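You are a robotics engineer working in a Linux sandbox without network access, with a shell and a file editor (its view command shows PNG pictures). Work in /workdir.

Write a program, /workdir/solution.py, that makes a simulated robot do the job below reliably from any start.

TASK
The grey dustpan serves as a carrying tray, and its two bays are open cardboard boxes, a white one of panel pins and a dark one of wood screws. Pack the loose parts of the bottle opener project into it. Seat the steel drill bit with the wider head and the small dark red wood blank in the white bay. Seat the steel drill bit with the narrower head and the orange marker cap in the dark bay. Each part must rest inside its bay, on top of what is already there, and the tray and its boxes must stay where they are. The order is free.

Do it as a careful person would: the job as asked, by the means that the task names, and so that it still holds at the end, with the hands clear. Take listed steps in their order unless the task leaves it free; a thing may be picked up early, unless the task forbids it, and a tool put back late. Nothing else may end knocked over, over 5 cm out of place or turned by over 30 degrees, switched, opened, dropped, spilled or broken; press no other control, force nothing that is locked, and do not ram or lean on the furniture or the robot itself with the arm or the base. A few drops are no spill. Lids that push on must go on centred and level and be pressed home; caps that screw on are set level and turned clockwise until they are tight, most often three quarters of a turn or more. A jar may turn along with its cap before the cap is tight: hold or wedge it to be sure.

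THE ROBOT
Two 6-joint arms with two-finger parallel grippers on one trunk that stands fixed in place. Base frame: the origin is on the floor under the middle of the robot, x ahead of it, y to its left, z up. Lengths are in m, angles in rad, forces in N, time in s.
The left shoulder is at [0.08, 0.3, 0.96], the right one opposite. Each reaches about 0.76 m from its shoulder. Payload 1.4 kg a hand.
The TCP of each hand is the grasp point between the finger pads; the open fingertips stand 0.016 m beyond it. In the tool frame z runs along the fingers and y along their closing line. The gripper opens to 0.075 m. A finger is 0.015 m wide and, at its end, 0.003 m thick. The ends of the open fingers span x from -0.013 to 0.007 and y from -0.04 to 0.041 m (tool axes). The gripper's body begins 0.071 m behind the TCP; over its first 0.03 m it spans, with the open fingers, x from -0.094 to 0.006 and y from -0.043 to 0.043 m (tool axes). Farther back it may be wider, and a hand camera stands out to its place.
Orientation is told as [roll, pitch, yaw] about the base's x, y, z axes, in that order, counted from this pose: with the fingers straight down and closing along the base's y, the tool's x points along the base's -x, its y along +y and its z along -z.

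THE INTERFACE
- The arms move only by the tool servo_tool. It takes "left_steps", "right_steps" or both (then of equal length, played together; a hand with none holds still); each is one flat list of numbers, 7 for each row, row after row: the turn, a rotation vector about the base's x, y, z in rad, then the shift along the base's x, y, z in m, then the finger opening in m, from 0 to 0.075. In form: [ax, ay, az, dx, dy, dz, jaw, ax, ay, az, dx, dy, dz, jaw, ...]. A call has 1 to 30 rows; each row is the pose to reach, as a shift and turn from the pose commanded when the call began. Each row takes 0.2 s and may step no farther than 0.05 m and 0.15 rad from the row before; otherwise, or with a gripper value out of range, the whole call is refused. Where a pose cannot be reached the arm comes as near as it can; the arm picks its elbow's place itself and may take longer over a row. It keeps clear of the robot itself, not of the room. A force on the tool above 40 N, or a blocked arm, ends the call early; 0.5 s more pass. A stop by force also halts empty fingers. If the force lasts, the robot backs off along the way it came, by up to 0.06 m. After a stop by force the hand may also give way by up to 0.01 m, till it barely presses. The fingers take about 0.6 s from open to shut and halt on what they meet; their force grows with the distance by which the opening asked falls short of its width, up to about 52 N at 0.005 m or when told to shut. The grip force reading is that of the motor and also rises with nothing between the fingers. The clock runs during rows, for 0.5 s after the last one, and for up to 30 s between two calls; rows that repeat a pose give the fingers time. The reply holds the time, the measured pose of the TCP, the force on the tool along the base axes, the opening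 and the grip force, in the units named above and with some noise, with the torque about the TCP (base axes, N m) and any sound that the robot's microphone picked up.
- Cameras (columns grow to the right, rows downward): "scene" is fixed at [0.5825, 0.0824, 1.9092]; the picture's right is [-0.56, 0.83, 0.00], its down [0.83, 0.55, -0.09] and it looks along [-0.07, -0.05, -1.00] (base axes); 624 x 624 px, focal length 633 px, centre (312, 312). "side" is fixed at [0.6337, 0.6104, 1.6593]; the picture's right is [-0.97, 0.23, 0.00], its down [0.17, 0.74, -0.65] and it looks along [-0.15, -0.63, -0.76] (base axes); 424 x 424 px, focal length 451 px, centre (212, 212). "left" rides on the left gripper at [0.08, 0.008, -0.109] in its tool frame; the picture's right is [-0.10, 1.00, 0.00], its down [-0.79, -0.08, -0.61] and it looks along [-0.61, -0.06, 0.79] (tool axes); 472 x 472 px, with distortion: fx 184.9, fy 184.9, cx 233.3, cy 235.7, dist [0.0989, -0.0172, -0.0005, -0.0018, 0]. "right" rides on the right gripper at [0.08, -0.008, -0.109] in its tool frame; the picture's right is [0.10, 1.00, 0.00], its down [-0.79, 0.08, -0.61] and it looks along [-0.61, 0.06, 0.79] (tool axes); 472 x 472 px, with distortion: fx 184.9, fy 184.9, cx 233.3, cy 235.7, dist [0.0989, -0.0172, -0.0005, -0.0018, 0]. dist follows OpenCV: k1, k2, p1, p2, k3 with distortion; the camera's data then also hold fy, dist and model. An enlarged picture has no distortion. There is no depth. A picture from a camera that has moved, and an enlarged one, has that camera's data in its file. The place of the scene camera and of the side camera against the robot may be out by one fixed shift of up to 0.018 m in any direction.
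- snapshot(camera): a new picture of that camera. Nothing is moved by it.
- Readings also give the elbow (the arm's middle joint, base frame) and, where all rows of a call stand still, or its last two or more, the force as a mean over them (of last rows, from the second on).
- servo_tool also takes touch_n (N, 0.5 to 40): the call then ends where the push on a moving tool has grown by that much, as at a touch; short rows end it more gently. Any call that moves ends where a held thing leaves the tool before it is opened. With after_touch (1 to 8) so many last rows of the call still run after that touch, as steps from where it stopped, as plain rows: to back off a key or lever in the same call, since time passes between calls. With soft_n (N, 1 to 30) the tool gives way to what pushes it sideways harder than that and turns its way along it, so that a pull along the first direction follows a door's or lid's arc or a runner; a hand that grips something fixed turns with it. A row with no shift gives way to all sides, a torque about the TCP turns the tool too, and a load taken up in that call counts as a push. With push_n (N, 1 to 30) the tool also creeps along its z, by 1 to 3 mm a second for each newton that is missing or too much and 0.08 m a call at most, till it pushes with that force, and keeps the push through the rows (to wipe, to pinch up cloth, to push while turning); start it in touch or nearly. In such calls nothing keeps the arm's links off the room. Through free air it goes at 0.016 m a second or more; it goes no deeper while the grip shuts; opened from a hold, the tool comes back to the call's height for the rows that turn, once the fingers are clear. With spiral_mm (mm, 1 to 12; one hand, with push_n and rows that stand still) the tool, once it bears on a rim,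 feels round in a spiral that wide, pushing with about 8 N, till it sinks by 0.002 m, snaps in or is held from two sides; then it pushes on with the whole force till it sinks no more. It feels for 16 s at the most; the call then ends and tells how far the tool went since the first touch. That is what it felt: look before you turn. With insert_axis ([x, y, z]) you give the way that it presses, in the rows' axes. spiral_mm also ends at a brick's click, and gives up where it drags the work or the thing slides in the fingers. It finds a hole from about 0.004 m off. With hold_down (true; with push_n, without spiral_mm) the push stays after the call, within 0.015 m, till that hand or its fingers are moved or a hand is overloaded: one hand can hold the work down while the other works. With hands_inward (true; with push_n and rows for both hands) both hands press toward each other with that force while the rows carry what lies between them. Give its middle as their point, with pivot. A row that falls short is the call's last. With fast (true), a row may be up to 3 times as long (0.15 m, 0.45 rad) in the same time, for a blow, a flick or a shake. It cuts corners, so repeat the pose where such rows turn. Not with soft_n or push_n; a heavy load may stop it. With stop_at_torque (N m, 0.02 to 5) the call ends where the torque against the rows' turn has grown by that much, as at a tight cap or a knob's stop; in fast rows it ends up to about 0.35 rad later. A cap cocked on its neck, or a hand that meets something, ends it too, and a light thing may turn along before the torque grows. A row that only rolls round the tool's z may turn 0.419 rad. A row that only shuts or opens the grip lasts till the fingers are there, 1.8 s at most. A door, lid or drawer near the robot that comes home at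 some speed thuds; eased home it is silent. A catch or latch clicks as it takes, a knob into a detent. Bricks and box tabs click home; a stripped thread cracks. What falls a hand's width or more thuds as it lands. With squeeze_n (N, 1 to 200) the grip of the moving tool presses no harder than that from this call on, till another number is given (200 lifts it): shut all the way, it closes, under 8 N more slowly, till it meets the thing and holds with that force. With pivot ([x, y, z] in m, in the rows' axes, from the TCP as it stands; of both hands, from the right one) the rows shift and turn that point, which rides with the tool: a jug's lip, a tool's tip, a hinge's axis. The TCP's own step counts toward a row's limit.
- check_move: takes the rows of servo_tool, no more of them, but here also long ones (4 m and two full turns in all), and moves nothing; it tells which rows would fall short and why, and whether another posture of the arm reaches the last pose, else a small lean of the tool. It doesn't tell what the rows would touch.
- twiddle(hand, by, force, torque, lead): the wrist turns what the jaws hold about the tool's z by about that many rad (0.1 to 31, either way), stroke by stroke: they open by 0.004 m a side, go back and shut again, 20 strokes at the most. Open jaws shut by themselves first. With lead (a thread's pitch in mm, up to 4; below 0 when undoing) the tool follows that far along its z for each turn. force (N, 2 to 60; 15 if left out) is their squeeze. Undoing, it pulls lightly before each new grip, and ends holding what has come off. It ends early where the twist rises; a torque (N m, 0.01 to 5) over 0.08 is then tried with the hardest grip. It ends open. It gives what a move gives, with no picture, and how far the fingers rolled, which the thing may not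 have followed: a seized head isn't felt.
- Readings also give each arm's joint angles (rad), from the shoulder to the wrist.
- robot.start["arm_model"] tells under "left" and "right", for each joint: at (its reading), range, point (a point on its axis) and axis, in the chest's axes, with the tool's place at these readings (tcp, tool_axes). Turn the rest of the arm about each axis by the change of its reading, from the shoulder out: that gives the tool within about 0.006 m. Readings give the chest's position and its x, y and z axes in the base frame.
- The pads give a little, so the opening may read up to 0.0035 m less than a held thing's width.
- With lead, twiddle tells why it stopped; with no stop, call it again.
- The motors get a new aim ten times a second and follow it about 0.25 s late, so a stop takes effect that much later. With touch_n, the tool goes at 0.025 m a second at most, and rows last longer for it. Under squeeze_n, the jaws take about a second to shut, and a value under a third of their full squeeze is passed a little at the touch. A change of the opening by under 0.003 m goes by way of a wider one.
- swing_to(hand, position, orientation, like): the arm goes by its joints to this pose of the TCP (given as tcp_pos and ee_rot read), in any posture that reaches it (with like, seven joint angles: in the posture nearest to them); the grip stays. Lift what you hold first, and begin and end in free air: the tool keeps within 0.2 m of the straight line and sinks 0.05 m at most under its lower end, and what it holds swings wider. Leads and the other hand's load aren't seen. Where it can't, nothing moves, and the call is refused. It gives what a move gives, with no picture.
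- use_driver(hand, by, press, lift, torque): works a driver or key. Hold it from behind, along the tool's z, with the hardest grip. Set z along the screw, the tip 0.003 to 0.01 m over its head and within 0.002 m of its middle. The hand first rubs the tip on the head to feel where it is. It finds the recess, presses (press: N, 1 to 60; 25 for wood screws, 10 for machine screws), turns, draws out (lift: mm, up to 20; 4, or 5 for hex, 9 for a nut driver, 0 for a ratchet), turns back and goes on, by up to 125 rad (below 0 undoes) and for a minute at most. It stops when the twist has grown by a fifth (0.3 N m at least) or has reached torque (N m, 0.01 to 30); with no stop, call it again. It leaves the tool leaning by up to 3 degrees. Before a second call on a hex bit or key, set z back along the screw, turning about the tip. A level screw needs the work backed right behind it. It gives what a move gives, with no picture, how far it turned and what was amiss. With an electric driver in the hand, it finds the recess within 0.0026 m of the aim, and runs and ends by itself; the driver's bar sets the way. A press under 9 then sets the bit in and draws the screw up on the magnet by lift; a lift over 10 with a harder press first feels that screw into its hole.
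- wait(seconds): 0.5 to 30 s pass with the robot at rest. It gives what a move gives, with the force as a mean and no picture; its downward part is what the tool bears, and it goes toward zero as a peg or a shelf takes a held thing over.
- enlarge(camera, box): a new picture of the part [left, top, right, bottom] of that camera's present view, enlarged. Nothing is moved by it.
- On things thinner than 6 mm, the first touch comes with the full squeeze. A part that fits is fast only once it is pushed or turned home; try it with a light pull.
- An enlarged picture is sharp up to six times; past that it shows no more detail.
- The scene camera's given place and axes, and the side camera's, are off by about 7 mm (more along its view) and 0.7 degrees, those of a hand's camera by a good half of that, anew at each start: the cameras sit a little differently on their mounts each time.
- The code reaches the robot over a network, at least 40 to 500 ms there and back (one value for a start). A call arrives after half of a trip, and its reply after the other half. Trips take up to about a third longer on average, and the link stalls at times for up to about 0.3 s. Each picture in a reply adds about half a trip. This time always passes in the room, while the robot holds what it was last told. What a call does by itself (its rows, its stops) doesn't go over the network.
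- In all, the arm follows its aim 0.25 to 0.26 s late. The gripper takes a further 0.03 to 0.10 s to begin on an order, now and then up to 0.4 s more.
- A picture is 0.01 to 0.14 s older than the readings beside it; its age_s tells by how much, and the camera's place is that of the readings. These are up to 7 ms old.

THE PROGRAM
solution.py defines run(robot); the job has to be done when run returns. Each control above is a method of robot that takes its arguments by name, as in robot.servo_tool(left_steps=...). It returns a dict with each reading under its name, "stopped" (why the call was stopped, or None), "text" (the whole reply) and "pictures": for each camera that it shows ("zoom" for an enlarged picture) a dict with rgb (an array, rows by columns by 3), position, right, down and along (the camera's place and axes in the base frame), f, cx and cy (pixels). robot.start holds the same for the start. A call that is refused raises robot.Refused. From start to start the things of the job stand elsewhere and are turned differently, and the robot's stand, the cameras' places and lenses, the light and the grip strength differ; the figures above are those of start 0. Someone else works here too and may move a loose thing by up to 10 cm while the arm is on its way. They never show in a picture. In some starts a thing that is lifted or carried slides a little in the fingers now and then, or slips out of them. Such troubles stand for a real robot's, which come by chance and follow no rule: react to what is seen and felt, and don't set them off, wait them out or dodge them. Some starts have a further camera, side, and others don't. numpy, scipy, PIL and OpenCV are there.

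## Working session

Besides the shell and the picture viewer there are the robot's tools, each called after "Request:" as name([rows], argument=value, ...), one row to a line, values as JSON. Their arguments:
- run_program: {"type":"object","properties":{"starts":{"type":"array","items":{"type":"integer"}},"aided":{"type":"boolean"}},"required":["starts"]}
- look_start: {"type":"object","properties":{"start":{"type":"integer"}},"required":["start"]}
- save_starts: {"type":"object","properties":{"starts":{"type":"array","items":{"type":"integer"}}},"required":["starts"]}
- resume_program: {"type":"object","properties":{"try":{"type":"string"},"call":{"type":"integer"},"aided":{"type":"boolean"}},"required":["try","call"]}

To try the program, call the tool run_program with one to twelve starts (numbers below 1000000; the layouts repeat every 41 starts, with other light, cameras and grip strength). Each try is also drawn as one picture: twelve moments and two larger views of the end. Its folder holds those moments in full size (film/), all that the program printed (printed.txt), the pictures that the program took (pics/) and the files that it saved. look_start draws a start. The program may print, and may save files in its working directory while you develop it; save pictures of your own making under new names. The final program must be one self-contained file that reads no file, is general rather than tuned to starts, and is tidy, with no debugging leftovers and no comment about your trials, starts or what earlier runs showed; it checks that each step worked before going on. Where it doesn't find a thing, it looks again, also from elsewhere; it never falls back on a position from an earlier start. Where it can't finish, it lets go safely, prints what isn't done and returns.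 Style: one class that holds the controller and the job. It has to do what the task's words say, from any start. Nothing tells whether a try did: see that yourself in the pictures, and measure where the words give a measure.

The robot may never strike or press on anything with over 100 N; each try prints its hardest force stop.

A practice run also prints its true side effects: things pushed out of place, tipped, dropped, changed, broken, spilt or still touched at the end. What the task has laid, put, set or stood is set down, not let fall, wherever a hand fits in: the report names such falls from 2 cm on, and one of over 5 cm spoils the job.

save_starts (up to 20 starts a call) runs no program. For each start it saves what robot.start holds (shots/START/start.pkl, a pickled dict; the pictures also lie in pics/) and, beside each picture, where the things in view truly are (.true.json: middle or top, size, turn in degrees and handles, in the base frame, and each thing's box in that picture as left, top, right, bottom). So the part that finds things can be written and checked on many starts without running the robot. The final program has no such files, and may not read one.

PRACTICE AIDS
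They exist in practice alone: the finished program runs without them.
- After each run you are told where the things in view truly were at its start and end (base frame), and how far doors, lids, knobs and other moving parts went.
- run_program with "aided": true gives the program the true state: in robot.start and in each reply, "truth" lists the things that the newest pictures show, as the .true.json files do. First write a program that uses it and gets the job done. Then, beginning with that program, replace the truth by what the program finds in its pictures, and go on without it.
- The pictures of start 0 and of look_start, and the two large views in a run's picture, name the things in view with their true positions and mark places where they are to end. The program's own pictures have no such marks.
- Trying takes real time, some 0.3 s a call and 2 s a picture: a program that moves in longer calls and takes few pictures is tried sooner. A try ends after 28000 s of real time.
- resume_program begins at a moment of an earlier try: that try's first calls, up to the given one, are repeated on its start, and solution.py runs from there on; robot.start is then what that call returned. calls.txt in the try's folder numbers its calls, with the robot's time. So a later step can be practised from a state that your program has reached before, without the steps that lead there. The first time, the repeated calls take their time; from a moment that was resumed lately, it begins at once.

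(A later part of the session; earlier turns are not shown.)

```bash
cd /workdir; ls; ls dev dev/src; wc -l dev/src/*.py; cat dev/src/a_head.py
```

```text
dev
pics
runs
shots
solution.py
start0
dev:
all.py
cases_014_start0.pkl
cases_014_start1.pkl
cases_014_start3.pkl
cases_014_start7.pkl
cases_015_start10.pkl
cases_015_start15.pkl
cases_015_start19.pkl
cases_015_start5.pkl
cases_015_start6.pkl
cases_015_start9.pkl
collect.py
collect2.py
collect3.py
collect4.py
e1.py
e2.py
e3.py
e4.py
ed.py
fake.py
g1.py
g2.py
g3.py
g4.py
g5.py
g6.py
g7.py
g8.py
g9.py
held_014_start0.pkl
held_014_start1.pkl
held_014_start3.pkl
held_014_start7.pkl
held_015_start10.pkl
held_015_start15.pkl
held_015_start19.pkl
held_015_start5.pkl
held_015_start6.pkl
held_015_start9.pkl
held_016_start43.pkl
held_016_start45.pkl
held_016_start49.pkl
held_016_start52.pkl
held_016_start53.pkl
held_016_start54.pkl
held_016_start57.pkl
held_016_start58.pkl
kin.py
lay.py
load.py
loc2.pkl
loc3.pkl
loc4.pkl
m0.png
m1.png
m2.png
mk.sh
mont.py
p1.py
p2.py
rec.py
replay.py
rest_014_start0.pkl
rest_014_start1.pkl
rest_014_start3.pkl
rest_014_start7.pkl
rest_015_start10.pkl
rest_015_start15.pkl
rest_015_start19.pkl
rest_015_start5.pkl
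rest_015_start6.pkl
rest_015_start9.pkl
rest_016_start43.pkl
rest_016_start45.pkl
rest_016_start49.pkl
rest_016_start52.pkl
rest_016_start53.pkl
rest_016_start54.pkl
rest_016_start57.pkl
rest_016_start58.pkl
scenes_014_start0.pkl
scenes_014_start1.pkl
scenes_014_start3.pkl
scenes_014_start7.pkl
scenes_015_start10.pkl
scenes_015_start15.pkl
scenes_015_start19.pkl
scenes_015_start5.pkl
scenes_015_start6.pkl
scenes_015_start9.pkl
scenes_016_start43.pkl
scenes_016_start45.pkl
scenes_016_start49.pkl
scenes_016_start52.pkl
scenes_016_start53.pkl
scenes_016_start54.pkl
scenes_016_start57.pkl
scenes_016_start58.pkl
seg.pkl
show.py
show2.py
show3.py
sight_014_start0.pkl
sight_014_start1.pkl
sight_014_start3.pkl
sight_014_start7.pkl
sight_015_start10.pkl
sight_015_start15.pkl
sight_015_start19.pkl
sight_015_start5.pkl
sight_015_start6.pkl
sight_015_start9.pkl
src
src_016
sum.sh
summ.py
t.png
t1.py
t10.py
t11.py
t12.py
t13.py
t14.py
t15.py
t16.py
t17.py
t18.py
t19.py
t2.py
t20.py
t21.py
t22.py
t23.py
t24.py
t25.py
t26.py
t27.py
t28.py
t29.py
t3.py
t30.py
t31.py
t32.py
t33.py
t34.py
t4.py
t5.py
t6.py
t7.py
t8.py
t9.py
t_a.png
t_mark.png
t_narr.png
t_wide.png
t_wood.png
tile.py
trace.py
vis.py
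x1.py
x2.py

dev/src:
a_head.py
b_arm.py
c_sight.py
d_scene.py
e_plan.py
f_job.py
  451 dev/src/a_head.py
  134 dev/src/b_arm.py
  203 dev/src/c_sight.py
  290 dev/src/d_scene.py
  185 dev/src/e_plan.py
  134 dev/src/f_job.py
 1397 total
"""Packs two drill bits, a wood blank and a marker cap into the two boxes in the dustpan.

The scene camera gives a map of the bench: its wood grain, the tray, the bays and the parts.
Each hand finds its true pose on that map by matching the grain in its own camera. Grasp and
release are planned together against a height map, and every step is checked before the next.
Lengths are in m, angles in rad; a pose is a position and a rotation matrix.
"""
from functools import partial
from types import SimpleNamespace as Record

import cv2
import numpy as np
from scipy import ndimage
from scipy.spatial.transform import Rotation

X, Y, Z = np.eye(3)
DOWN = np.diag([-1.0, 1.0, -1.0])
HANDS = {"left": 1, "right": -1}
JAW_OPEN = 0.075
LET_GO = 0.006
PRESSING = 0.019
FINGERTIP = 0.016
PINCH = np.array([-0.002, 0.0, 0.008])

# Joints, in order: heading, shoulder, elbow bend, wrist pitch, wrist swing, roll.
SHOULDER_OUT, UPPER_ARM, FOREARM, WRIST = 0.020, 0.264, 0.2523, 0.074
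FOREARM_KINK = 0.24
WRIST_TO_TCP = np.array([0.044, 0.0, 0.166])
RAISE = np.array([0.0, -1.0, 0.0, 0.0, 0.0, 0.0])
JOINT_LOW = np.array([-1.5, -0.6, 0.24, -1.5, -1.5, -2.03])
JOINT_HIGH = np.array([1.5, 2.0, 2.6, 1.49, 1.5, 2.03])
JOINT_RESERVE = np.array([0.1, 0.1, 0.15, 0.07, 0.2, 0.08])
JOINT_DOUBT = np.array([0.005, 0.006, 0.006, 0.025, 0.025, 0.06])
HEADING_PLAY = 0.0022
STEERING = [0, 1, 3]

BENCH = 0.900
RIM = BENCH + 0.055
FILL = BENCH + 0.007
TRAY_HALF = np.array([0.109, 0.122])
BOX_HALF = np.array([0.056, 0.036])
BOTTOM_HALF = np.array([0.053, 0.031])
CARD = 0.0014
MAP_ORIGIN = np.array([0.15, -0.80])
MAP_SIZE = np.array([0.90, 1.60])
MAP_MIDDLE = np.r_[MAP_ORIGIN + MAP_SIZE / 2, BENCH]
MAP_DOUBT = np.array([0.018, 0.018, 0.006, 0.008, 0.008, 0.012, 0.015])
GRAIN_CELL = 0.0005
RELIEF_CELL = 0.001

# A part lies along its own x, head forward; a piece is (from, to, half width).
PARTS = {
    "wide drill bit": dict(
        bay="white", colour="steel", square=False, balance=0.020, hold=(-0.030, 0.012),
        pieces=[(-0.0455, 0.0275, 0.005), (0.0275, 0.0425, 0.0175), (0.0425, 0.0455, 0.001)]),
    "wood blank": dict(
        bay="white", colour="red", square=True, balance=0.0, hold=(-0.018, 0.018),
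        pieces=[(-0.028, 0.028, 0.0108)]),
    "narrow drill bit": dict(
        bay="dark", colour="steel", square=False, balance=0.005, hold=(-0.030, 0.015),
        pieces=[(-0.0455, 0.0330, 0.005), (0.0330, 0.0425, 0.010), (0.0425, 0.0455, 0.001)]),
    "marker cap": dict(
        bay="dark", colour="orange", square=False, balance=0.0, hold=(-0.016, 0.016),
        pieces=[(-0.026, 0.026, 0.0068)]),
}


def rotation(vector):
    vector = np.asarray(vector, float)
    return Rotation.from_rotvec(vector.reshape(-1, 3)).as_matrix().reshape(*vector.shape, 3)


def about(axis, angle):
    return rotation(np.multiply.outer(angle, axis))


def turn_between(start, end):
    return Rotation.from_matrix(end @ inverse(start)).as_rotvec()


def heading_of(rot):
    return np.arctan2(rot[1, 0], rot[0, 0])


def inverse(rot):
    return np.swapaxes(rot, -1, -2)


def turned(rot, vector):
    return (rot @ np.asarray(vector)[..., None])[..., 0]


def placed(points, pos, rot):
    """Points of a body at one pose, or at each of many."""
    return points @ inverse(rot) + pos[..., None, :]


def length(vector):
    return np.linalg.norm(vector, axis=-1)


def dot(a, b):
    return (a * b).sum(axis=-1, keepdims=True)


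def unit(vector):
    return vector / np.maximum(length(vector), 1e-9)[..., None]


def vectors(*parts):
    return np.stack(np.broadcast_arrays(*parts), axis=-1).astype(float)


def polyline(corners, step):
    corners = np.asarray(corners, float)
    return np.vstack([np.linspace(a, b, int(length(b - a) / step) + 1, endpoint=False)
                      for a, b in zip(corners, corners[1:])])


def over(value, limit):
    return np.maximum(value - limit, 0.0)


def ramp(value, low, high):
    return np.clip((value - low) / (high - low), 0.0, 1.0)


def scatter(shift, turn):
    """The covariance of a pose that is uncertain by this much."""
    return np.diag(np.repeat([shift, turn], 3) ** 2)


def blur(image, sigma):
    return cv2.GaussianBlur(image.astype(np.float32), (0, 0), sigma)


def disc(radius):
    return cv2.getStructuringElement(cv2.MORPH_ELLIPSE, (2 * int(round(radius)) + 1,) * 2)


def blobs(mask, radius):
    """Outlines of those parts of a mask that have room for a disc of this radius."""
    mask = cv2.morphologyEx(mask.astype(np.uint8), cv2.MORPH_OPEN, disc(radius))
    return cv2.findContours(mask, cv2.RETR_EXTERNAL, cv2.CHAIN_APPROX_SIMPLE)[0]


def paint(mask, pixels):
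    """Fills the hull of these places in a mask."""
    cv2.fillConvexPoly(mask, cv2.convexHull(np.round(pixels).astype(np.int32)), 1)


def sample(image, pixels):
    """Bilinear values at (column, row) places; zero outside the image."""
    flat = np.clip(pixels, -9, 30000).reshape(-1, 2).astype(np.float32)
    padded = np.pad(flat, ((0, 1024 - len(flat) % 1024), (0, 0))).reshape(-1, 1024, 2)
    values = cv2.remap(np.asarray(image, np.float32), padded, None, cv2.INTER_LINEAR)
    values = values.reshape(-1, *image.shape[2:])[:len(flat)]
    return values.reshape(pixels.shape[:-1] + image.shape[2:])


def search(cost, seeds, spread, size=300, rounds=10):
    """Least of cost, which rates many parameter rows at once, by a shrinking random search."""
    rng = np.random.default_rng(0)
    best = np.atleast_2d(np.asarray(seeds, float))
    costs = cost(best)
    for scale in np.geomspace(1.0, 0.03, rounds):
        a, b, c = best[rng.integers(len(best), size=(3, size))]
        trial = a + rng.normal(size=a.shape) * spread * scale
        trial += (b - c) * rng.choice([0.0, 0.6], (size, 1)) * (scale < 1.0)
        best, costs = np.vstack([best, trial]), np.r_[costs, cost(trial)]
        keep = np.argsort(costs)[:size // 10]
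        best, costs = best[keep], costs[keep]
    return best[0], costs[0]


def view_of(picture):
    axes = np.array([picture["right"], picture["down"], picture["along"]]).T
    return Record(pos=np.array(picture["position"], float),
                  rot=Rotation.from_matrix(axes).as_matrix(),
                  focal=np.array([picture["f"], picture.get("fy", picture["f"])]),
                  centre=np.array([picture["cx"], picture["cy"]]) - 0.5,
                  dist=picture.get("dist"), rgb=np.asarray(picture["rgb"], np.float32),
                  hidden=np.zeros(picture["rgb"].shape[:2], np.uint8))


def project(view, points):
    local = (points - view.pos) @ view.rot
    depth = np.maximum(local[..., 2], 1e-4)
    x, y = np.clip(local[..., 0] / depth, -3, 3), np.clip(local[..., 1] / depth, -3, 3)
    if view.dist is not None:
        k1, k2, p1, p2, k3 = view.dist
        r = np.minimum(x * x + y * y, 3.0)
        gain = 1 + r * (k1 + r * (k2 + r * k3))
        x, y = (x * gain + 2 * p1 * x * y + p2 * (r + 2 * x * x),
                y * gain + p1 * (r + 2 * y * y) + 2 * p2 * x * y)
    return view.centre + view.focal * vectors(x, y)


def to_level(eye, rays, level=BENCH):
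    """Rays from the eye, stretched down to a level."""
    return rays * ((level - eye[2]) / np.minimum(rays[..., 2], -1e-4))[..., None]


def grid(xs, ys, z):
    return vectors(xs[:, None], ys[None, :], z)


def map_grid(cell, z):
    xs, ys = (o + cell * np.arange(round(s / cell)) for o, s in zip(MAP_ORIGIN, MAP_SIZE))
    return grid(xs, ys, z)


def map_pixels(points, cell):
    return ((points[..., :2] - MAP_ORIGIN) / cell)[..., ::-1]


def brightness(rgb):
    return np.log(rgb.mean(axis=-1) + 8)


def colours(rgb):
    """How well each pixel fits each material, 0 to 1, judged against the tint of the wood."""
    tints = np.log(blur(rgb, 1.0) + 4) @ np.float32([[1, 0, 1], [-1, 1, 0], [0, -1, 0]])
    wooden = (tints[..., 1] > 0.25) & (tints[..., 0] > 0.08) & (tints[..., 0] < 0.5)
    usual = np.median(tints[wooden], axis=0) if wooden.mean() > 0.03 else [0.25, 0.42, 5.1]
    red, yellow, light = np.moveaxis(tints - usual, -1, 0)
    reddish = ramp(red - 0.6 * yellow, 0.11, 0.21)
    vivid = ramp(red + np.maximum(light / 2, -0.2), 0.22, 0.32)
    return {"wood": ramp(red, 0.22, 0.12) * ramp(red, -0.16, -0.10) * ramp(yellow, -0.20, -0.10),
            "steel": (1 - reddish) * ramp(yellow, -0.04, -0.18),
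            "red": reddish * (1 - vivid),
            "orange": reddish * vivid}


def grain(rgb, mask, cell):
    """The wood's fine pattern within the mask, free of light and shade."""
    mask = mask.astype(np.float32)

    def mean(values, radius):
        return blur(values * mask, radius / cell) / np.maximum(blur(mask, radius / cell), 1e-3)

    level = brightness(rgb)
    detail = (mean(level, 0.0006) - mean(level, 0.003)) * mask
    return detail / np.sqrt(mean(detail ** 2, 0.008) + 0.012 ** 2)


def changes(view, before):
    """How much each pixel differs, 0 to 1, from an earlier picture; small shifts don't count."""
    now, then = (brightness(blur(each.rgb, 0.8)) for each in (view, before))
    now -= np.median(now - then)
    least, difference = np.full(now.shape, np.inf), np.zeros(now.shape)
    for shift in np.ndindex(13, 13):
        shifted = np.roll(then, np.subtract(shift, 6), (0, 1))
        misfit = cv2.blur(np.minimum(np.abs(now - shifted), 0.2), (41, 41))
        slack = (cv2.dilate(shifted, disc(1)) - cv2.erode(shifted, disc(1))) / 3
        difference = np.where(misfit < least, over(np.abs(now - shifted), slack), difference)
        least = np.minimum(least, misfit)
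    return ramp(blur(np.minimum(difference, 0.25), 1.5), 0.05, 0.13)


def edge_field(rgb):
    """Each pixel's edge direction, doubled so that it doesn't matter which side is darker."""
    down, right = np.gradient(np.log(blur(rgb, 0.9) + 12), axis=(0, 1))
    doubled = ((right + 1j * down) ** 2).sum(axis=-1)
    return vectors(doubled.real, doubled.imag) / (np.abs(doubled)[..., None] + 0.006)


def resting_pose(part, x, y, yaw, floor=BENCH):
    """The pose in which a part lies on a level floor."""
    tail, _, thin = part.pieces[0]
    neck, _, thick = max(part.pieces, key=lambda piece: piece[2])
    pitch = (thick - thin) / max(neck - tail, 1e-3)
    return vectors(x, y, floor + thin - tail * pitch), about(Z, yaw) @ about(Y, -pitch)


def leaning_pose(part, x, y, yaw, relief):
    """The pose in which a part lies lowest on a height map."""
    along, thick = np.vstack([vectors(np.linspace(start, end, int((end - start) / 0.005) + 2), half)
                              for start, end, half in part.pieces]).T
    pos, rot = resting_pose(part, x, y, yaw)
    rot = rot[..., None, :, :] @ about(Y, np.radians(np.arange(-45, 46, 3)))
    axis = pos[..., None, None, :] + along[:, None] * rot[..., None, :, 0]
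    rise = (BENCH + sample(relief, map_pixels(axis, RELIEF_CELL)) + thick - axis[..., 2]).max(-1)
    lowest = np.eye(rise.shape[-1])[(rise + part.balance * rot[..., 2, 0]).argmin(axis=-1)]
    return pos + dot(lowest, rise) * Z, (lowest[..., None, None] * rot).sum(axis=-3)


def tray_corners(pos, rot):
    (a, b), high = TRAY_HALF, RIM - BENCH
    return placed(vectors([a, -a, -a, -0.06], [[-b], [b]], [0, 0, high, high]).reshape(-1, 3), pos, rot)


def grip_of(part, tool):
    """The part's pose in the tool's frame."""
    return (part.pos - tool.pos) @ tool.rot, tool.rot.T @ part.rot


def carried(part, tool):
    """The pose of a held part when the tool has this one."""
    return Record(pos=tool.pos + tool.rot @ part.grip[0], rot=tool.rot @ part.grip[1])


def is_over(pos, frame, half):
    """Whether a place lies over the rectangle around a frame's middle."""
    return bool(np.all(np.abs((pos - frame.pos) @ frame.rot)[:2] < half))


def require(condition, setback):
    if not condition:
        raise RuntimeError(setback)


def surface(part, pieces=None):
    """Points on a part's surface, in its own frame."""
    rings = []
    for start, end, half in pieces or part.pieces:
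        angle = np.linspace(0, 2 * np.pi, 16 if half > 0.008 else 8, endpoint=False)
        ring = vectors(0, np.cos(angle), np.sin(angle))
        ring *= half / (np.abs(ring).max(axis=1, keepdims=True) if part.square else 1)
        rings += [ring + X * s for s in np.linspace(start, end, int((end - start) / 0.007) + 2)]
    return np.vstack(rings)


def box_outline(part, pos, rot, eye):
    _, end, half = part.pieces[0]
    faces = np.array([np.roll(np.diag([1, a, b]), axis, axis=1)
                      for axis in range(3) for a in (-1, 1) for b in (-1, 1)]).repeat(7, axis=0)
    steps = np.tile(np.linspace(-0.75, 0.75, 7), 12)[:, None]
    points = placed((steps * faces[:, 0] + faces[:, 1] + faces[:, 2]) * [end, half, half], pos, rot)
    along, first, second = (faces[:, index] @ inverse(rot) for index in range(3))
    normals = unit(np.cross(along, points - eye))
    return (points, normals * np.sign(dot(normals, first + second)),
            (dot(first, points - eye) * dot(second, points - eye))[..., 0] < 0)


def round_outline(part, pos, rot, eye):
    pos, axis = pos[:, None], rot[:, None, :, 0]
    side = unit(np.cross(axis, pos - eye))
    arc = np.linspace(-1.1, 1.1, 14)[:, None]
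    points, normals = [], []
    for index, (start, end, half) in enumerate(part.pieces[:2]):
        along = np.linspace(start + 0.002, end - 0.002, 6 if index else 16)[:, None]
        for sign, face in ((-1, start), (1, end)):
            points.append(pos + along * axis + sign * half * side)
            normals.append(sign * side + 0 * along)
            if index == 0 and sign > 0 and len(part.pieces) > 1:
                continue
            ahead, top = np.cross(unit(pos + face * axis - eye), side), np.cross(axis, side)
            slant = dot(top, ahead)
            angles = arc[np.abs(arc[:, 0]) > 0.55 * (index and sign < 0)]
            across, out = np.sin(angles) * side, sign * np.cos(angles)
            points.append(pos + face * axis + half * (across + out * np.sign(slant) * top))
            normals.append(unit(np.abs(slant) * across + out * ahead))
    points, normals = np.concatenate(points, axis=1), np.concatenate(normals, axis=1)
    return points, normals, np.ones(points.shape[:2])


def outline(part, pos, rot, eye):
    """Points on a part's edges at many poses, their outward normals, and which are its outline."""
    return (box_outline if part.square else round_outline)(part, pos, rot, eye)


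def finger_section(z):
    """Least and greatest x of a finger, and its thickness, at this z of the tool."""
    return (np.interp(z, [-0.056, -0.050, -0.038, FINGERTIP], [-0.094, -0.090, -0.058, -0.004]),
            0.0065,
            np.interp(z, [-0.060, -0.0135, FINGERTIP], [0.0285, 0.0081, 0.00285]))


def gripper_points(opening):
    """Points on the edges of the fingers, the gripper's body and its camera, in the tool frame."""
    z = np.r_[np.arange(FINGERTIP, -0.04, -0.004), -0.044, -0.050, -0.056]
    back, front, thick = finger_section(z)
    edges = (front, 0), (front, thick), (back, 0), (back, thick * (1 + 0.4 * ramp(z, 0, -0.055)))
    points = [vectors(x, side * (opening / 2 + y), z) for side in (-1, 1) for x, y in edges]
    rails = polyline([[0.009, 0.05, 0], [-0.097, 0.05, 0], [-0.097, -0.05, 0], [0.009, -0.05, 0],
                      [0.009, 0.05, 0]], 0.015)
    motor = about(Z, np.arange(10) * np.pi / 5) @ (0.033 * X) - WRIST_TO_TCP[0] * X
    camera = np.array([[0.073, 0, -0.122], [0.087, 0, -0.137], [0.102, 0, -0.122],
                       [0.089, 0, -0.107], [0.040, 0, -0.120]])
    return np.vstack(points + [rails - Z * depth for depth in (0.060, 0.087)]
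                     + [motor - Z * depth for depth in (0.140, 0.190)]
                     + [camera + Y * y for y in (-0.022, 0.0, 0.022)])


def pose_for(hand, joints):
    heading, shoulder, bend, pitch, swing, roll = np.moveaxis(joints, -1, 0)
    forearm = shoulder + bend
    tilt = forearm + FOREARM_KINK + pitch - np.pi
    out, up = (UPPER_ARM * wave(shoulder) + FOREARM * wave(forearm) - WRIST * wave(tilt)
               for wave in (np.sin, np.cos))
    rot = about(Z, heading) @ about(Y, tilt) @ about(X, swing) @ about(Z, roll) @ DOWN
    wrist = hand.base + turned(about(Z, heading), vectors(SHOULDER_OUT + out, 0, up))
    return wrist + rot @ WRIST_TO_TCP, rot


def joints_for(hand, pos, rot):
    """The joints for a pose; where it is out of reach, the bend is negative."""
    wrist = pos - rot @ WRIST_TO_TCP - hand.base
    heading = np.arctan2(wrist[..., 1], wrist[..., 0])
    local = about(Z, -heading) @ rot @ DOWN
    tilt = np.arctan2(local[..., 0, 2], local[..., 2, 2])
    out = length(wrist[..., :2]) - SHOULDER_OUT + WRIST * np.sin(tilt)
    up = wrist[..., 2] + WRIST * np.cos(tilt)
    cosine = (out ** 2 + up ** 2 - UPPER_ARM ** 2 - FOREARM ** 2) / (2 * UPPER_ARM * FOREARM)
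    bend = np.arccos(np.clip(cosine, -1, 1))
    shoulder = np.arctan2(out, up) - np.arctan2(FOREARM * np.sin(bend),
                                                UPPER_ARM + FOREARM * np.cos(bend))
    return vectors(heading, shoulder, bend - np.sqrt(2 * over(cosine, 1)),
                   tilt + np.pi - shoulder - bend - FOREARM_KINK,
                   -np.arcsin(np.clip(local[..., 1, 2], -1, 1)),
                   np.arctan2(local[..., 1, 0], local[..., 1, 1]))


def jacobian(hand, joints):
    pos, rot = pose_for(hand, joints)
    nudged_pos, nudged_rot = pose_for(hand, joints + 1e-4 * np.eye(6))
    return np.c_[nudged_pos - pos, turn_between(rot, nudged_rot)].T / 1e-4


def strain(joints):
    """How much of its reserve the worst joint uses; over 1 is beyond its range."""
    return 1 - (np.minimum(joints - JOINT_LOW, JOINT_HIGH - joints) / JOINT_RESERVE).min(axis=-1)


def raised(hand, joints, height):
    """The joints with the tool lifted by the shoulder alone, which is all but straight up."""
    lever = length((pose_for(hand, joints)[0] - hand.base)[..., :2]) - SHOULDER_OUT
    return joints + np.multiply.outer(height / lever, RAISE)


def block(frame, low, high):
    """A solid between two corners, given in the frame of a body."""
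    low, high = np.asarray(low, float), np.asarray(high, float)
    return Record(pos=frame.pos + frame.rot @ (low + high) / 2, rot=frame.rot,
                  half=np.abs(high - low) / 2)


def clearance(points, blocks, enough=0.03):
    """The signed distance of each point from the nearest block, up to what is enough."""
    room = np.full(points.shape[:-1], enough).ravel()
    flat = points.reshape(-1, 3).T
    index = np.flatnonzero(flat[2] < RIM + 0.03 + enough)
    flat = np.ascontiguousarray(flat[:, index])
    for solid in blocks:
        beyond = np.abs(solid.rot.T @ flat - (solid.pos @ solid.rot)[:, None]) - solid.half[:, None]
        near = np.flatnonzero(beyond.max(axis=0) < enough)
        beyond = beyond[:, near]
        distance = length(over(beyond, 0).T) + np.minimum(beyond.max(axis=0), 0)
        room[index[near]] = np.minimum(room[index[near]], distance)
    return room.reshape(points.shape[:-1])
```

```bash
cd /workdir; cat dev/src/b_arm.py dev/src/c_sight.py
```

```text
class Packer:
    """The controller of both arms, and the job."""

    def __init__(self, robot):
        self.robot = robot
        self.hands = [Record(name=name, side=side, jaw=JAW_OPEN, heading=0.0, bias=np.zeros(6),
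                             load=None) for name, side in HANDS.items()]
        for hand in self.hands:
            pivot, shoulder = np.array(robot.start["arm_model"][hand.name]["point"][:2])
            hand.base = np.r_[pivot[:2], shoulder[2]] + robot.start["chest position"]
            self.read(hand, robot.start)
            view = view_of(robot.start["pictures"][hand.name])
            hand.aim = hand.joints
            hand.eye = (view.pos - hand.pos) @ hand.rot
            hand.eye_rot = hand.rot.T @ view.rot
        self.parts = [Record(name=name, pos=None, rot=None, seated=False, **facts)
                      for name, facts in PARTS.items()]
        self.tray = None
        self.bays = {}
        self.clutter = []
        self.sightings = []
        self.map_error = np.zeros(len(MAP_DOUBT))
        self.grain_count = np.zeros(np.round(MAP_SIZE / GRAIN_CELL).astype(int), np.float32)
        self.grain_map = np.zeros((*self.grain_count.shape, 4), np.float32)

    # ------------------------------------------------------------------ moving

    @staticmethod
    def read(hand, reply):
        """Takes in the readings; the heading trails its motor by the play in its gears."""
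        hand.pos = np.array(reply[f"{hand.name}_tcp_pos"])
        hand.rot = Rotation.from_euler("xyz", reply[f"{hand.name}_ee_rot"]).as_matrix() @ DOWN
        hand.joints = joints_for(hand, hand.pos, hand.rot)
        hand.joints[0] += np.clip(hand.heading - hand.joints[0], -HEADING_PLAY, HEADING_PLAY)
        hand.heading = hand.joints[0]
        hand.width = reply[f"{hand.name}_gripper_width"]

    def servo(self, hand, aims):
        """One call with a row for each set of joints; False if it was cut short."""
        start = pose_for(hand, hand.aim)
        pos, rot = pose_for(hand, aims)
        rows = np.c_[turn_between(start[1], rot), pos - start[0], np.full(len(aims), hand.jaw)]
        reply = self.robot.servo_tool(**{f"{hand.name}_steps": rows.ravel().tolist()})
        self.read(hand, reply)
        whole = not reply["stopped"] and not any("out of reach" in key for key in reply)
        hand.aim = aims[-1] if whole else hand.joints
        return whole

    def follow(self, hand, waypoints, pace=1.0):
        """Leads the joints smoothly through the waypoints; False if that was cut short."""
        waypoints = np.clip(np.atleast_2d(waypoints), JOINT_LOW, JOINT_HIGH)
        path = np.vstack([polyline([hand.aim, *waypoints], 0.01), waypoints[-1]])
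        pos, rot = pose_for(hand, path)
        steps = np.maximum(length(np.diff(pos, axis=0)) / 0.025,
                           length(turn_between(rot[:-1], rot[1:])) / 0.09)
        progress = np.r_[0, np.cumsum(steps + 1e-9)] / pace
        eased = np.sin(np.linspace(0, np.pi / 2, int(progress[-1]) + 2)[1:]) ** 2 * progress[-1]
        aims = np.array([np.interp(eased, progress, joint) for joint in path.T]).T
        return all(self.servo(hand, aims[first:first + 30]) for first in range(0, len(aims), 30))

    def steer(self, hand, pos, within=0.001, under=0.001, up=Z):
        """Leads the soft joints on, down a line to a place on the map or until something is met.

        Heading and wrist pitch, which have the least friction, correct sideways; the shoulder
        lowers, and raises only a tool that is well too low. Gives the shift that is left.
        """
        for _ in range(16):
            miss = pos - self.estimate(hand, hand.joints).pos
            aside = miss + up * over(-miss[2], 0.0)
            lower = miss[2] < -under - 0.3 * over(self.lead(hand), 0.008)
            there = length(aside[:2]) < within and not lower and miss[2] < 0.006
            if there or self.lead(hand) > PRESSING:
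                break
            rise = max(0.8 * miss[2] - 0.001, -0.012) if lower else over(miss[2], 0.003)
            rise *= rise > 0 or length(aside[:2]) < within + 0.002
            rates = jacobian(hand, hand.joints)[:3, STEERING]
            aim = hand.aim.copy()
            aim[STEERING] += np.linalg.solve(rates, [*aside[:2], 0.0] + rise * up)
            if not self.follow(hand, hand.joints + np.clip(aim - hand.joints, -0.07, 0.07), 0.2):
                break
        return pos - self.estimate(hand, hand.joints).pos

    @staticmethod
    def lead(hand):
        """How far the tool is above its aim; that grows as it presses on something."""
        return hand.pos[2] - pose_for(hand, hand.aim)[0][2]

    def glide(self, hand, shift):
        """Shifts the aim slowly along a straight line."""
        pos, rot = pose_for(hand, hand.aim)
        line = np.linspace(pos, pos + shift, 9)[1:]
        return self.follow(hand, joints_for(hand, line, rot), 0.2)

    def hover(self, hand, target, height):
        """Comes down to this height over the target's pose on the map."""
        goal = raised(hand, self.joints_to(hand, target), height)
        return self.follow(hand, [raised(hand, goal, 0.015), goal], 0.5)

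    def lift(self, hand, height):
        return self.follow(hand, raised(hand, hand.aim, height + max(self.lead(hand), 0)), 0.3)

    def set_jaw(self, hand, opening):
        hand.jaw = float(np.clip(opening, 0.0, JAW_OPEN))
        self.servo(hand, np.tile(hand.aim, (3, 1)))

    def travel(self, hand, goal):
        """Goes to the goal by the joints, raised wherever something is in the way."""
        path = np.linspace(hand.aim, goal, 25)
        points = gripper_points(max(hand.jaw, hand.width))
        if hand.load:
            points = np.vstack([points, placed(surface(hand.load), *hand.load.grip)])
        blocks = self.obstacles(hand.load)
        heights = np.zeros(len(path))
        for _ in range(30):
            pos, rot = pose_for(hand, raised(hand, path, heights) + hand.bias)
            room = clearance(placed(points, pos + self.map_shift(pos), rot), blocks)
            heights += 0.005 * (room.min(axis=1) < 0.018)
        heights = ndimage.uniform_filter1d(ndimage.maximum_filter1d(heights, 7), 5)
        return self.follow(hand, [*raised(hand, path, heights), goal])

    def stance(self, hand, pos, roll):
        """The joints that hold the TCP at a place, with the fingers as steep as is easy."""
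        heading = np.arctan2(*(pos - hand.base)[1::-1])
        tilts = np.radians(np.arange(15, 70, 5))
        rot = about(Z, heading) @ about(Y, -tilts) @ about(Z, roll) @ DOWN
        joints = joints_for(hand, np.asarray(pos), rot)
        return joints[np.argmin(over(strain(joints), -1.0))]

    def park(self, hand):
        """Takes the hand out of the scene camera's view of the bench."""
        return self.travel(hand, self.stance(hand, hand.base + [0.22, hand.side * 0.08, 0.05], 0.0))

    # ------------------------------------------------------------------ where the hands are

    def error_terms(self, hand, joints, at_eye):
        """How the map's and the arms' unknown errors, at their usual size, move the tool."""
        pos, rot = pose_for(hand, joints)
        lever = pos - MAP_MIDDLE
        by_map = np.eye(6, 7)
        by_map[:3, 3:] = np.c_[np.cross(np.eye(3), lever).T, lever + at_eye * rot @ hand.eye]
        own = np.c_[jacobian(hand, joints) * JOINT_DOUBT, np.kron(np.diag([0.0015, 0.007]), rot)]
        terms = np.hstack([by_map * MAP_DOUBT] + [own * (hand is other) for other in self.hands])
        return Record(hand=hand, joints=joints, pos=pos, rot=rot, terms=terms)

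    def estimate(self, hand, joints, at_eye=False):
        """The tool's pose on the map at these readings, its covariance and the errors behind it."""
        cases = [self.error_terms(hand, joints, at_eye), *self.sightings]
        terms = np.vstack([case.terms for case in cases])
        places = np.array([[*case.joints, 9 * case.hand.side] for case in cases])
        alike = np.exp(-(length(places[:, None] - places) / 0.4) ** 2)
        joint = terms @ terms.T + np.kron(alike, scatter(0.0009, 0.003))
        for index, seen in enumerate(self.sightings, 1):
            joint[6 * index:6 * index + 6, 6 * index:6 * index + 6] += seen.noise
        trust = np.linalg.inv(joint[6:, 6:])
        weights = trust @ np.ravel([seen.error for seen in self.sightings])
        error = joint[:6, 6:] @ weights
        return Record(pos=cases[0].pos + error[:3], rot=rotation(error[3:]) @ cases[0].rot,
                      doubt=joint[:6, :6] - joint[:6, 6:] @ trust @ joint[6:, :6],
                      causes=terms[6:].T @ weights)

    def add_sighting(self, hand, fit, area):
        """Learns from a pose found by the grain; a small area of grain counts for little."""
        case = self.error_terms(hand, hand.joints, at_eye=True)
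        case.error = np.r_[fit.pos - case.pos, turn_between(case.rot, fit.rot)]
        case.noise = fit.doubt * (0.03 / area) ** 3 + scatter(0.0003, 0.001)
        self.sightings.append(case)
        by_map, by_hands = np.split(self.estimate(hand, hand.joints).causes, [len(MAP_DOUBT)])
        self.map_error = by_map * MAP_DOUBT
        for each, own in zip(self.hands, np.split(by_hands, len(self.hands))):
            each.bias = own[:6] * JOINT_DOUBT

    def map_shift(self, pos):
        """How far the map is out at these places, by its shift, turn and scale."""
        shift, turn, scale = np.split(self.map_error, [3, 6])
        return shift + np.cross(turn, pos - MAP_MIDDLE) + scale * (pos - MAP_MIDDLE)

    def rough_joints(self, hand, pos, rot):
        """About the readings at which the tool has each of many poses on the map."""
        return joints_for(hand, pos - self.map_shift(pos), rot) - hand.bias

    def joints_to(self, hand, target):
        """The readings at which the tool has the target's pose on the map."""
        tool = self.estimate(hand, self.rough_joints(hand, target.pos, target.rot))
        return self.rough_joints(hand, 2 * target.pos - tool.pos,
                                 target.rot @ tool.rot.T @ target.rot)

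    def on_map(self, hand, view, at_eye=False):
        """Gives a picture that the hand's camera has just taken its pose on the map."""
        tool = self.estimate(hand, hand.joints, at_eye)
        view.pos, view.rot = tool.pos + tool.rot @ hand.eye, tool.rot @ hand.eye_rot
        return view

    @staticmethod
    def in_tool(hand, view):
        """Gives a hand's picture its pose in the tool's frame, and marks what the gripper hides."""
        view.pos, view.rot = hand.eye, hand.eye_rot
        points = gripper_points(hand.width)
        fingers, body = points[:, 2] > -0.058, np.abs(points[:, 2] + 0.075) < 0.02
        hidden = np.zeros(view.rgb.shape[:2], np.uint8)
        for chosen in (fingers & (points[:, 1] > 0), fingers & (points[:, 1] < 0), body):
            for half in (points[:, 2] > -0.014, points[:, 2] < -0.010):
                if (chosen & half).any():
                    paint(hidden, project(view, points[chosen & half]))
        view.hidden = cv2.dilate(hidden, disc(0.008 * view.focal[0]))
        return view

    def finger_view(self, hand):
        """An enlarged picture around the TCP, with its pose in the tool's frame."""
        whole = view_of(self.robot.start["pictures"][hand.name])
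        return self.in_tool(hand, self.enlarge(hand.name, whole.centre, 0.55 * whole.focal[0]))

    def find_eye(self, hand):
        """Finds where the camera truly sits, from the fingers' outline at two openings."""
        z = np.r_[np.arange(FINGERTIP - 0.002, -0.022, -0.0015), [FINGERTIP] * 12]
        _, front, thick = finger_section(z)
        tip = z == FINGERTIP
        thick[tip] *= np.linspace(0.2, 0.7, tip.sum())
        sides = np.array([[-1], [1]])
        normals = vectors(0, sides * ~tip, 2 * tip).reshape(-1, 3)
        looks = []
        for opening in (0.01, JAW_OPEN):
            self.set_jaw(hand, opening)
            view = self.finger_view(hand)
            edges = vectors(front, sides * (hand.width / 2 + thick), z).reshape(-1, 3)
            looks.append((view, blur(view.rgb[..., 0], 0.7), edges))

        def cost(trial, gap):
            total = 0
            for view, red, edges in looks:
                inner, outer = (sample(red, project(view, edges + way * normals - trial[:, None]))
                                for way in (-gap, gap))
                total = total + np.tanh((inner - outer) / 80).mean(axis=1) / len(looks)
            return total

        shift, _ = search(partial(cost, gap=0.002), np.zeros(3), 0.006, 600)
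        shift, fit = search(partial(cost, gap=0.0004), shift, 0.002, rounds=15)
        if fit < -0.25:
            hand.eye = hand.eye + shift
        return fit < -0.25

    def look(self, hand):
        """A new picture from the hand's camera, placed on the map by the grain that it shows."""
        view = self.in_tool(hand, self.snapshot(hand.name))
        view.matched = self.sight(hand, self.on_map(hand, view, at_eye=True))
        return self.on_map(hand, view)

    def sight(self, hand, view):
        """Matches the grain in a hand's picture to the map; True if that gave the hand's pose."""
        prior = self.estimate(hand, hand.joints, at_eye=True)
        prior.doubt = prior.doubt + scatter(0.0015, 0.007)
        seen = self.grain_seen(view)
        if seen is None:
            return False
        rays = (seen.points - view.pos) @ prior.rot
        order = length(seen.points - seen.middle)
        fits = []
        for fit in self.grain_guesses(hand, prior, seen):
            for radius in (0.06, 0.09, 0.14, 1.0):
                near = np.flatnonzero(order < radius)[:3000]
                fit = self.match_grain(hand, prior, fit, rays[near], seen.values[near], 6)
            fits.append(fit)
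        fit = max(fits, key=lambda fit: fit.score)
        fit = self.match_grain(hand, prior, fit, rays, seen.values, 15)
        if fit.score > 0.55:
            self.add_sighting(hand, fit, seen.area)
        return fit.score > 0.55

    def grain_seen(self, view):
        """The grain that a hand's picture shows sharply and the map holds too, or None."""
        cell = 0.0007
        offsets = np.arange(-0.25, 0.25, cell)
        ground = grid(view.pos[0] + offsets, view.pos[1] + offsets, BENCH)
        pixels = project(view, ground)
        wood = cv2.medianBlur((colours(view.rgb)["wood"] > 0.5).astype(np.uint8), 5)
        across, along = np.gradient(pixels, cell, axis=(0, 1))
        area = np.abs(across[..., 0] * along[..., 1] - across[..., 1] * along[..., 0])
        mask = ((sample(cv2.erode(wood, disc(2), borderValue=0), pixels) > 0.99)
                & (area > 350 * length(along)) & ((ground - view.pos) @ view.rot[:, 2] > 0.02))
        shared = mask & (sample(self.grain_count, map_pixels(ground, GRAIN_CELL)) > 0)
        if shared.sum() * cell ** 2 < 0.003:
            return None
        image = grain(sample(view.rgb, pixels), mask, cell)
        worth = blur((shared * np.minimum(area / (length(along) + 1), 1000))[::10, ::10], 5)
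        chosen = np.random.default_rng(0).permutation(np.flatnonzero(mask))[:12000]
        return Record(area=shared.sum() * cell ** 2, image=image, corner=ground[0, 0], cell=cell, eye=view.pos,
                      middle=ground[::10, ::10].reshape(-1, 3)[worth.argmax()],
                      points=ground.reshape(-1, 3)[chosen], values=image.ravel()[chosen])

    def grain_guesses(self, hand, prior, seen):
        """Likely poses of the tool, each slid to where a patch of its grain fits the map best."""
        cell, half = 2 * GRAIN_CELL, 55
        spread = np.sqrt(np.diag(prior.doubt))
        slide = int(min(3 * spread[:2].max() + 0.3 * spread[3:].max(), 0.05) / cell) + 2
        coarse = np.ascontiguousarray(self.grain_map[::2, ::2, 0])
        patch = grid(*[np.arange(-half, half + 1) * cell] * 2, 0)
        count = int(np.clip(spread[3:].max() * 4000, 30, 200))
        errors = np.random.default_rng(0).multivariate_normal(np.zeros(6), prior.doubt, count)
        guesses = []
        for error in errors:
            turn = rotation(error[3:])
            pos, rot = prior.pos + error[2] * Z, turn @ prior.rot
            eye = pos + rot @ hand.eye
            middle = eye + to_level(eye, turn @ (seen.middle - seen.eye))
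            source = seen.eye + to_level(seen.eye, (middle + patch - eye) @ turn)
            pattern = sample(seen.image, (source - seen.corner)[..., 1::-1] / seen.cell)
            around = cv2.getRectSubPix(coarse, (2 * (half + slide) + 1,) * 2,
                                       tuple(map_pixels(middle, cell)))
            score = cv2.matchTemplate(around, pattern, cv2.TM_CCORR)
            score /= np.sqrt((pattern ** 2).sum() * np.count_nonzero(pattern) + 1e-9)
            shift = (np.array(np.unravel_index(score.argmax(), score.shape)) - slide) * cell
            guesses.append(Record(pos=pos + [*shift, 0], rot=rot, score=score.max()))
        return [prior] + sorted(guesses, key=lambda guess: -guess.score)[:3 + count // 20]

    def match_grain(self, hand, prior, start, rays, values, rounds):
        """Refines the tool's pose until the grain along the rays agrees with the map."""
        pos, rot = start.pos, start.rot
        belief = np.linalg.inv(4 * prior.doubt)
        for _ in range(rounds):
            eye = pos + rot @ hand.eye
            reach = to_level(eye, rays @ rot.T)
            found = sample(self.grain_map, map_pixels(eye + reach, GRAIN_CELL))
            known = found[:, 3] > 0.99
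            if known.sum() < 150:
                return Record(pos=pos, rot=rot, score=0.0)
            reach, found, own = reach[known], found[known], values[known]
            slope = np.c_[found[:, 1:3], -(found[:, 1:3] * reach[:, :2]).sum(axis=1) / reach[:, 2]]
            effect = np.c_[slope, np.cross(eye + reach - pos, slope)]
            score = unit(own) @ unit(found[:, 0])
            residue = unit(own) * length(found[:, 0]) / max(score, 0.6) - found[:, 0]
            doubt = np.linalg.inv(effect.T @ effect / 30 + belief)
            step = doubt @ (effect.T @ residue / 30
                            + belief @ np.r_[prior.pos - pos, turn_between(rot, prior.rot)])
            pos, rot = pos + step[:3], rotation(step[3:]) @ rot
        return Record(pos=pos, rot=rot, score=score, doubt=doubt)
```

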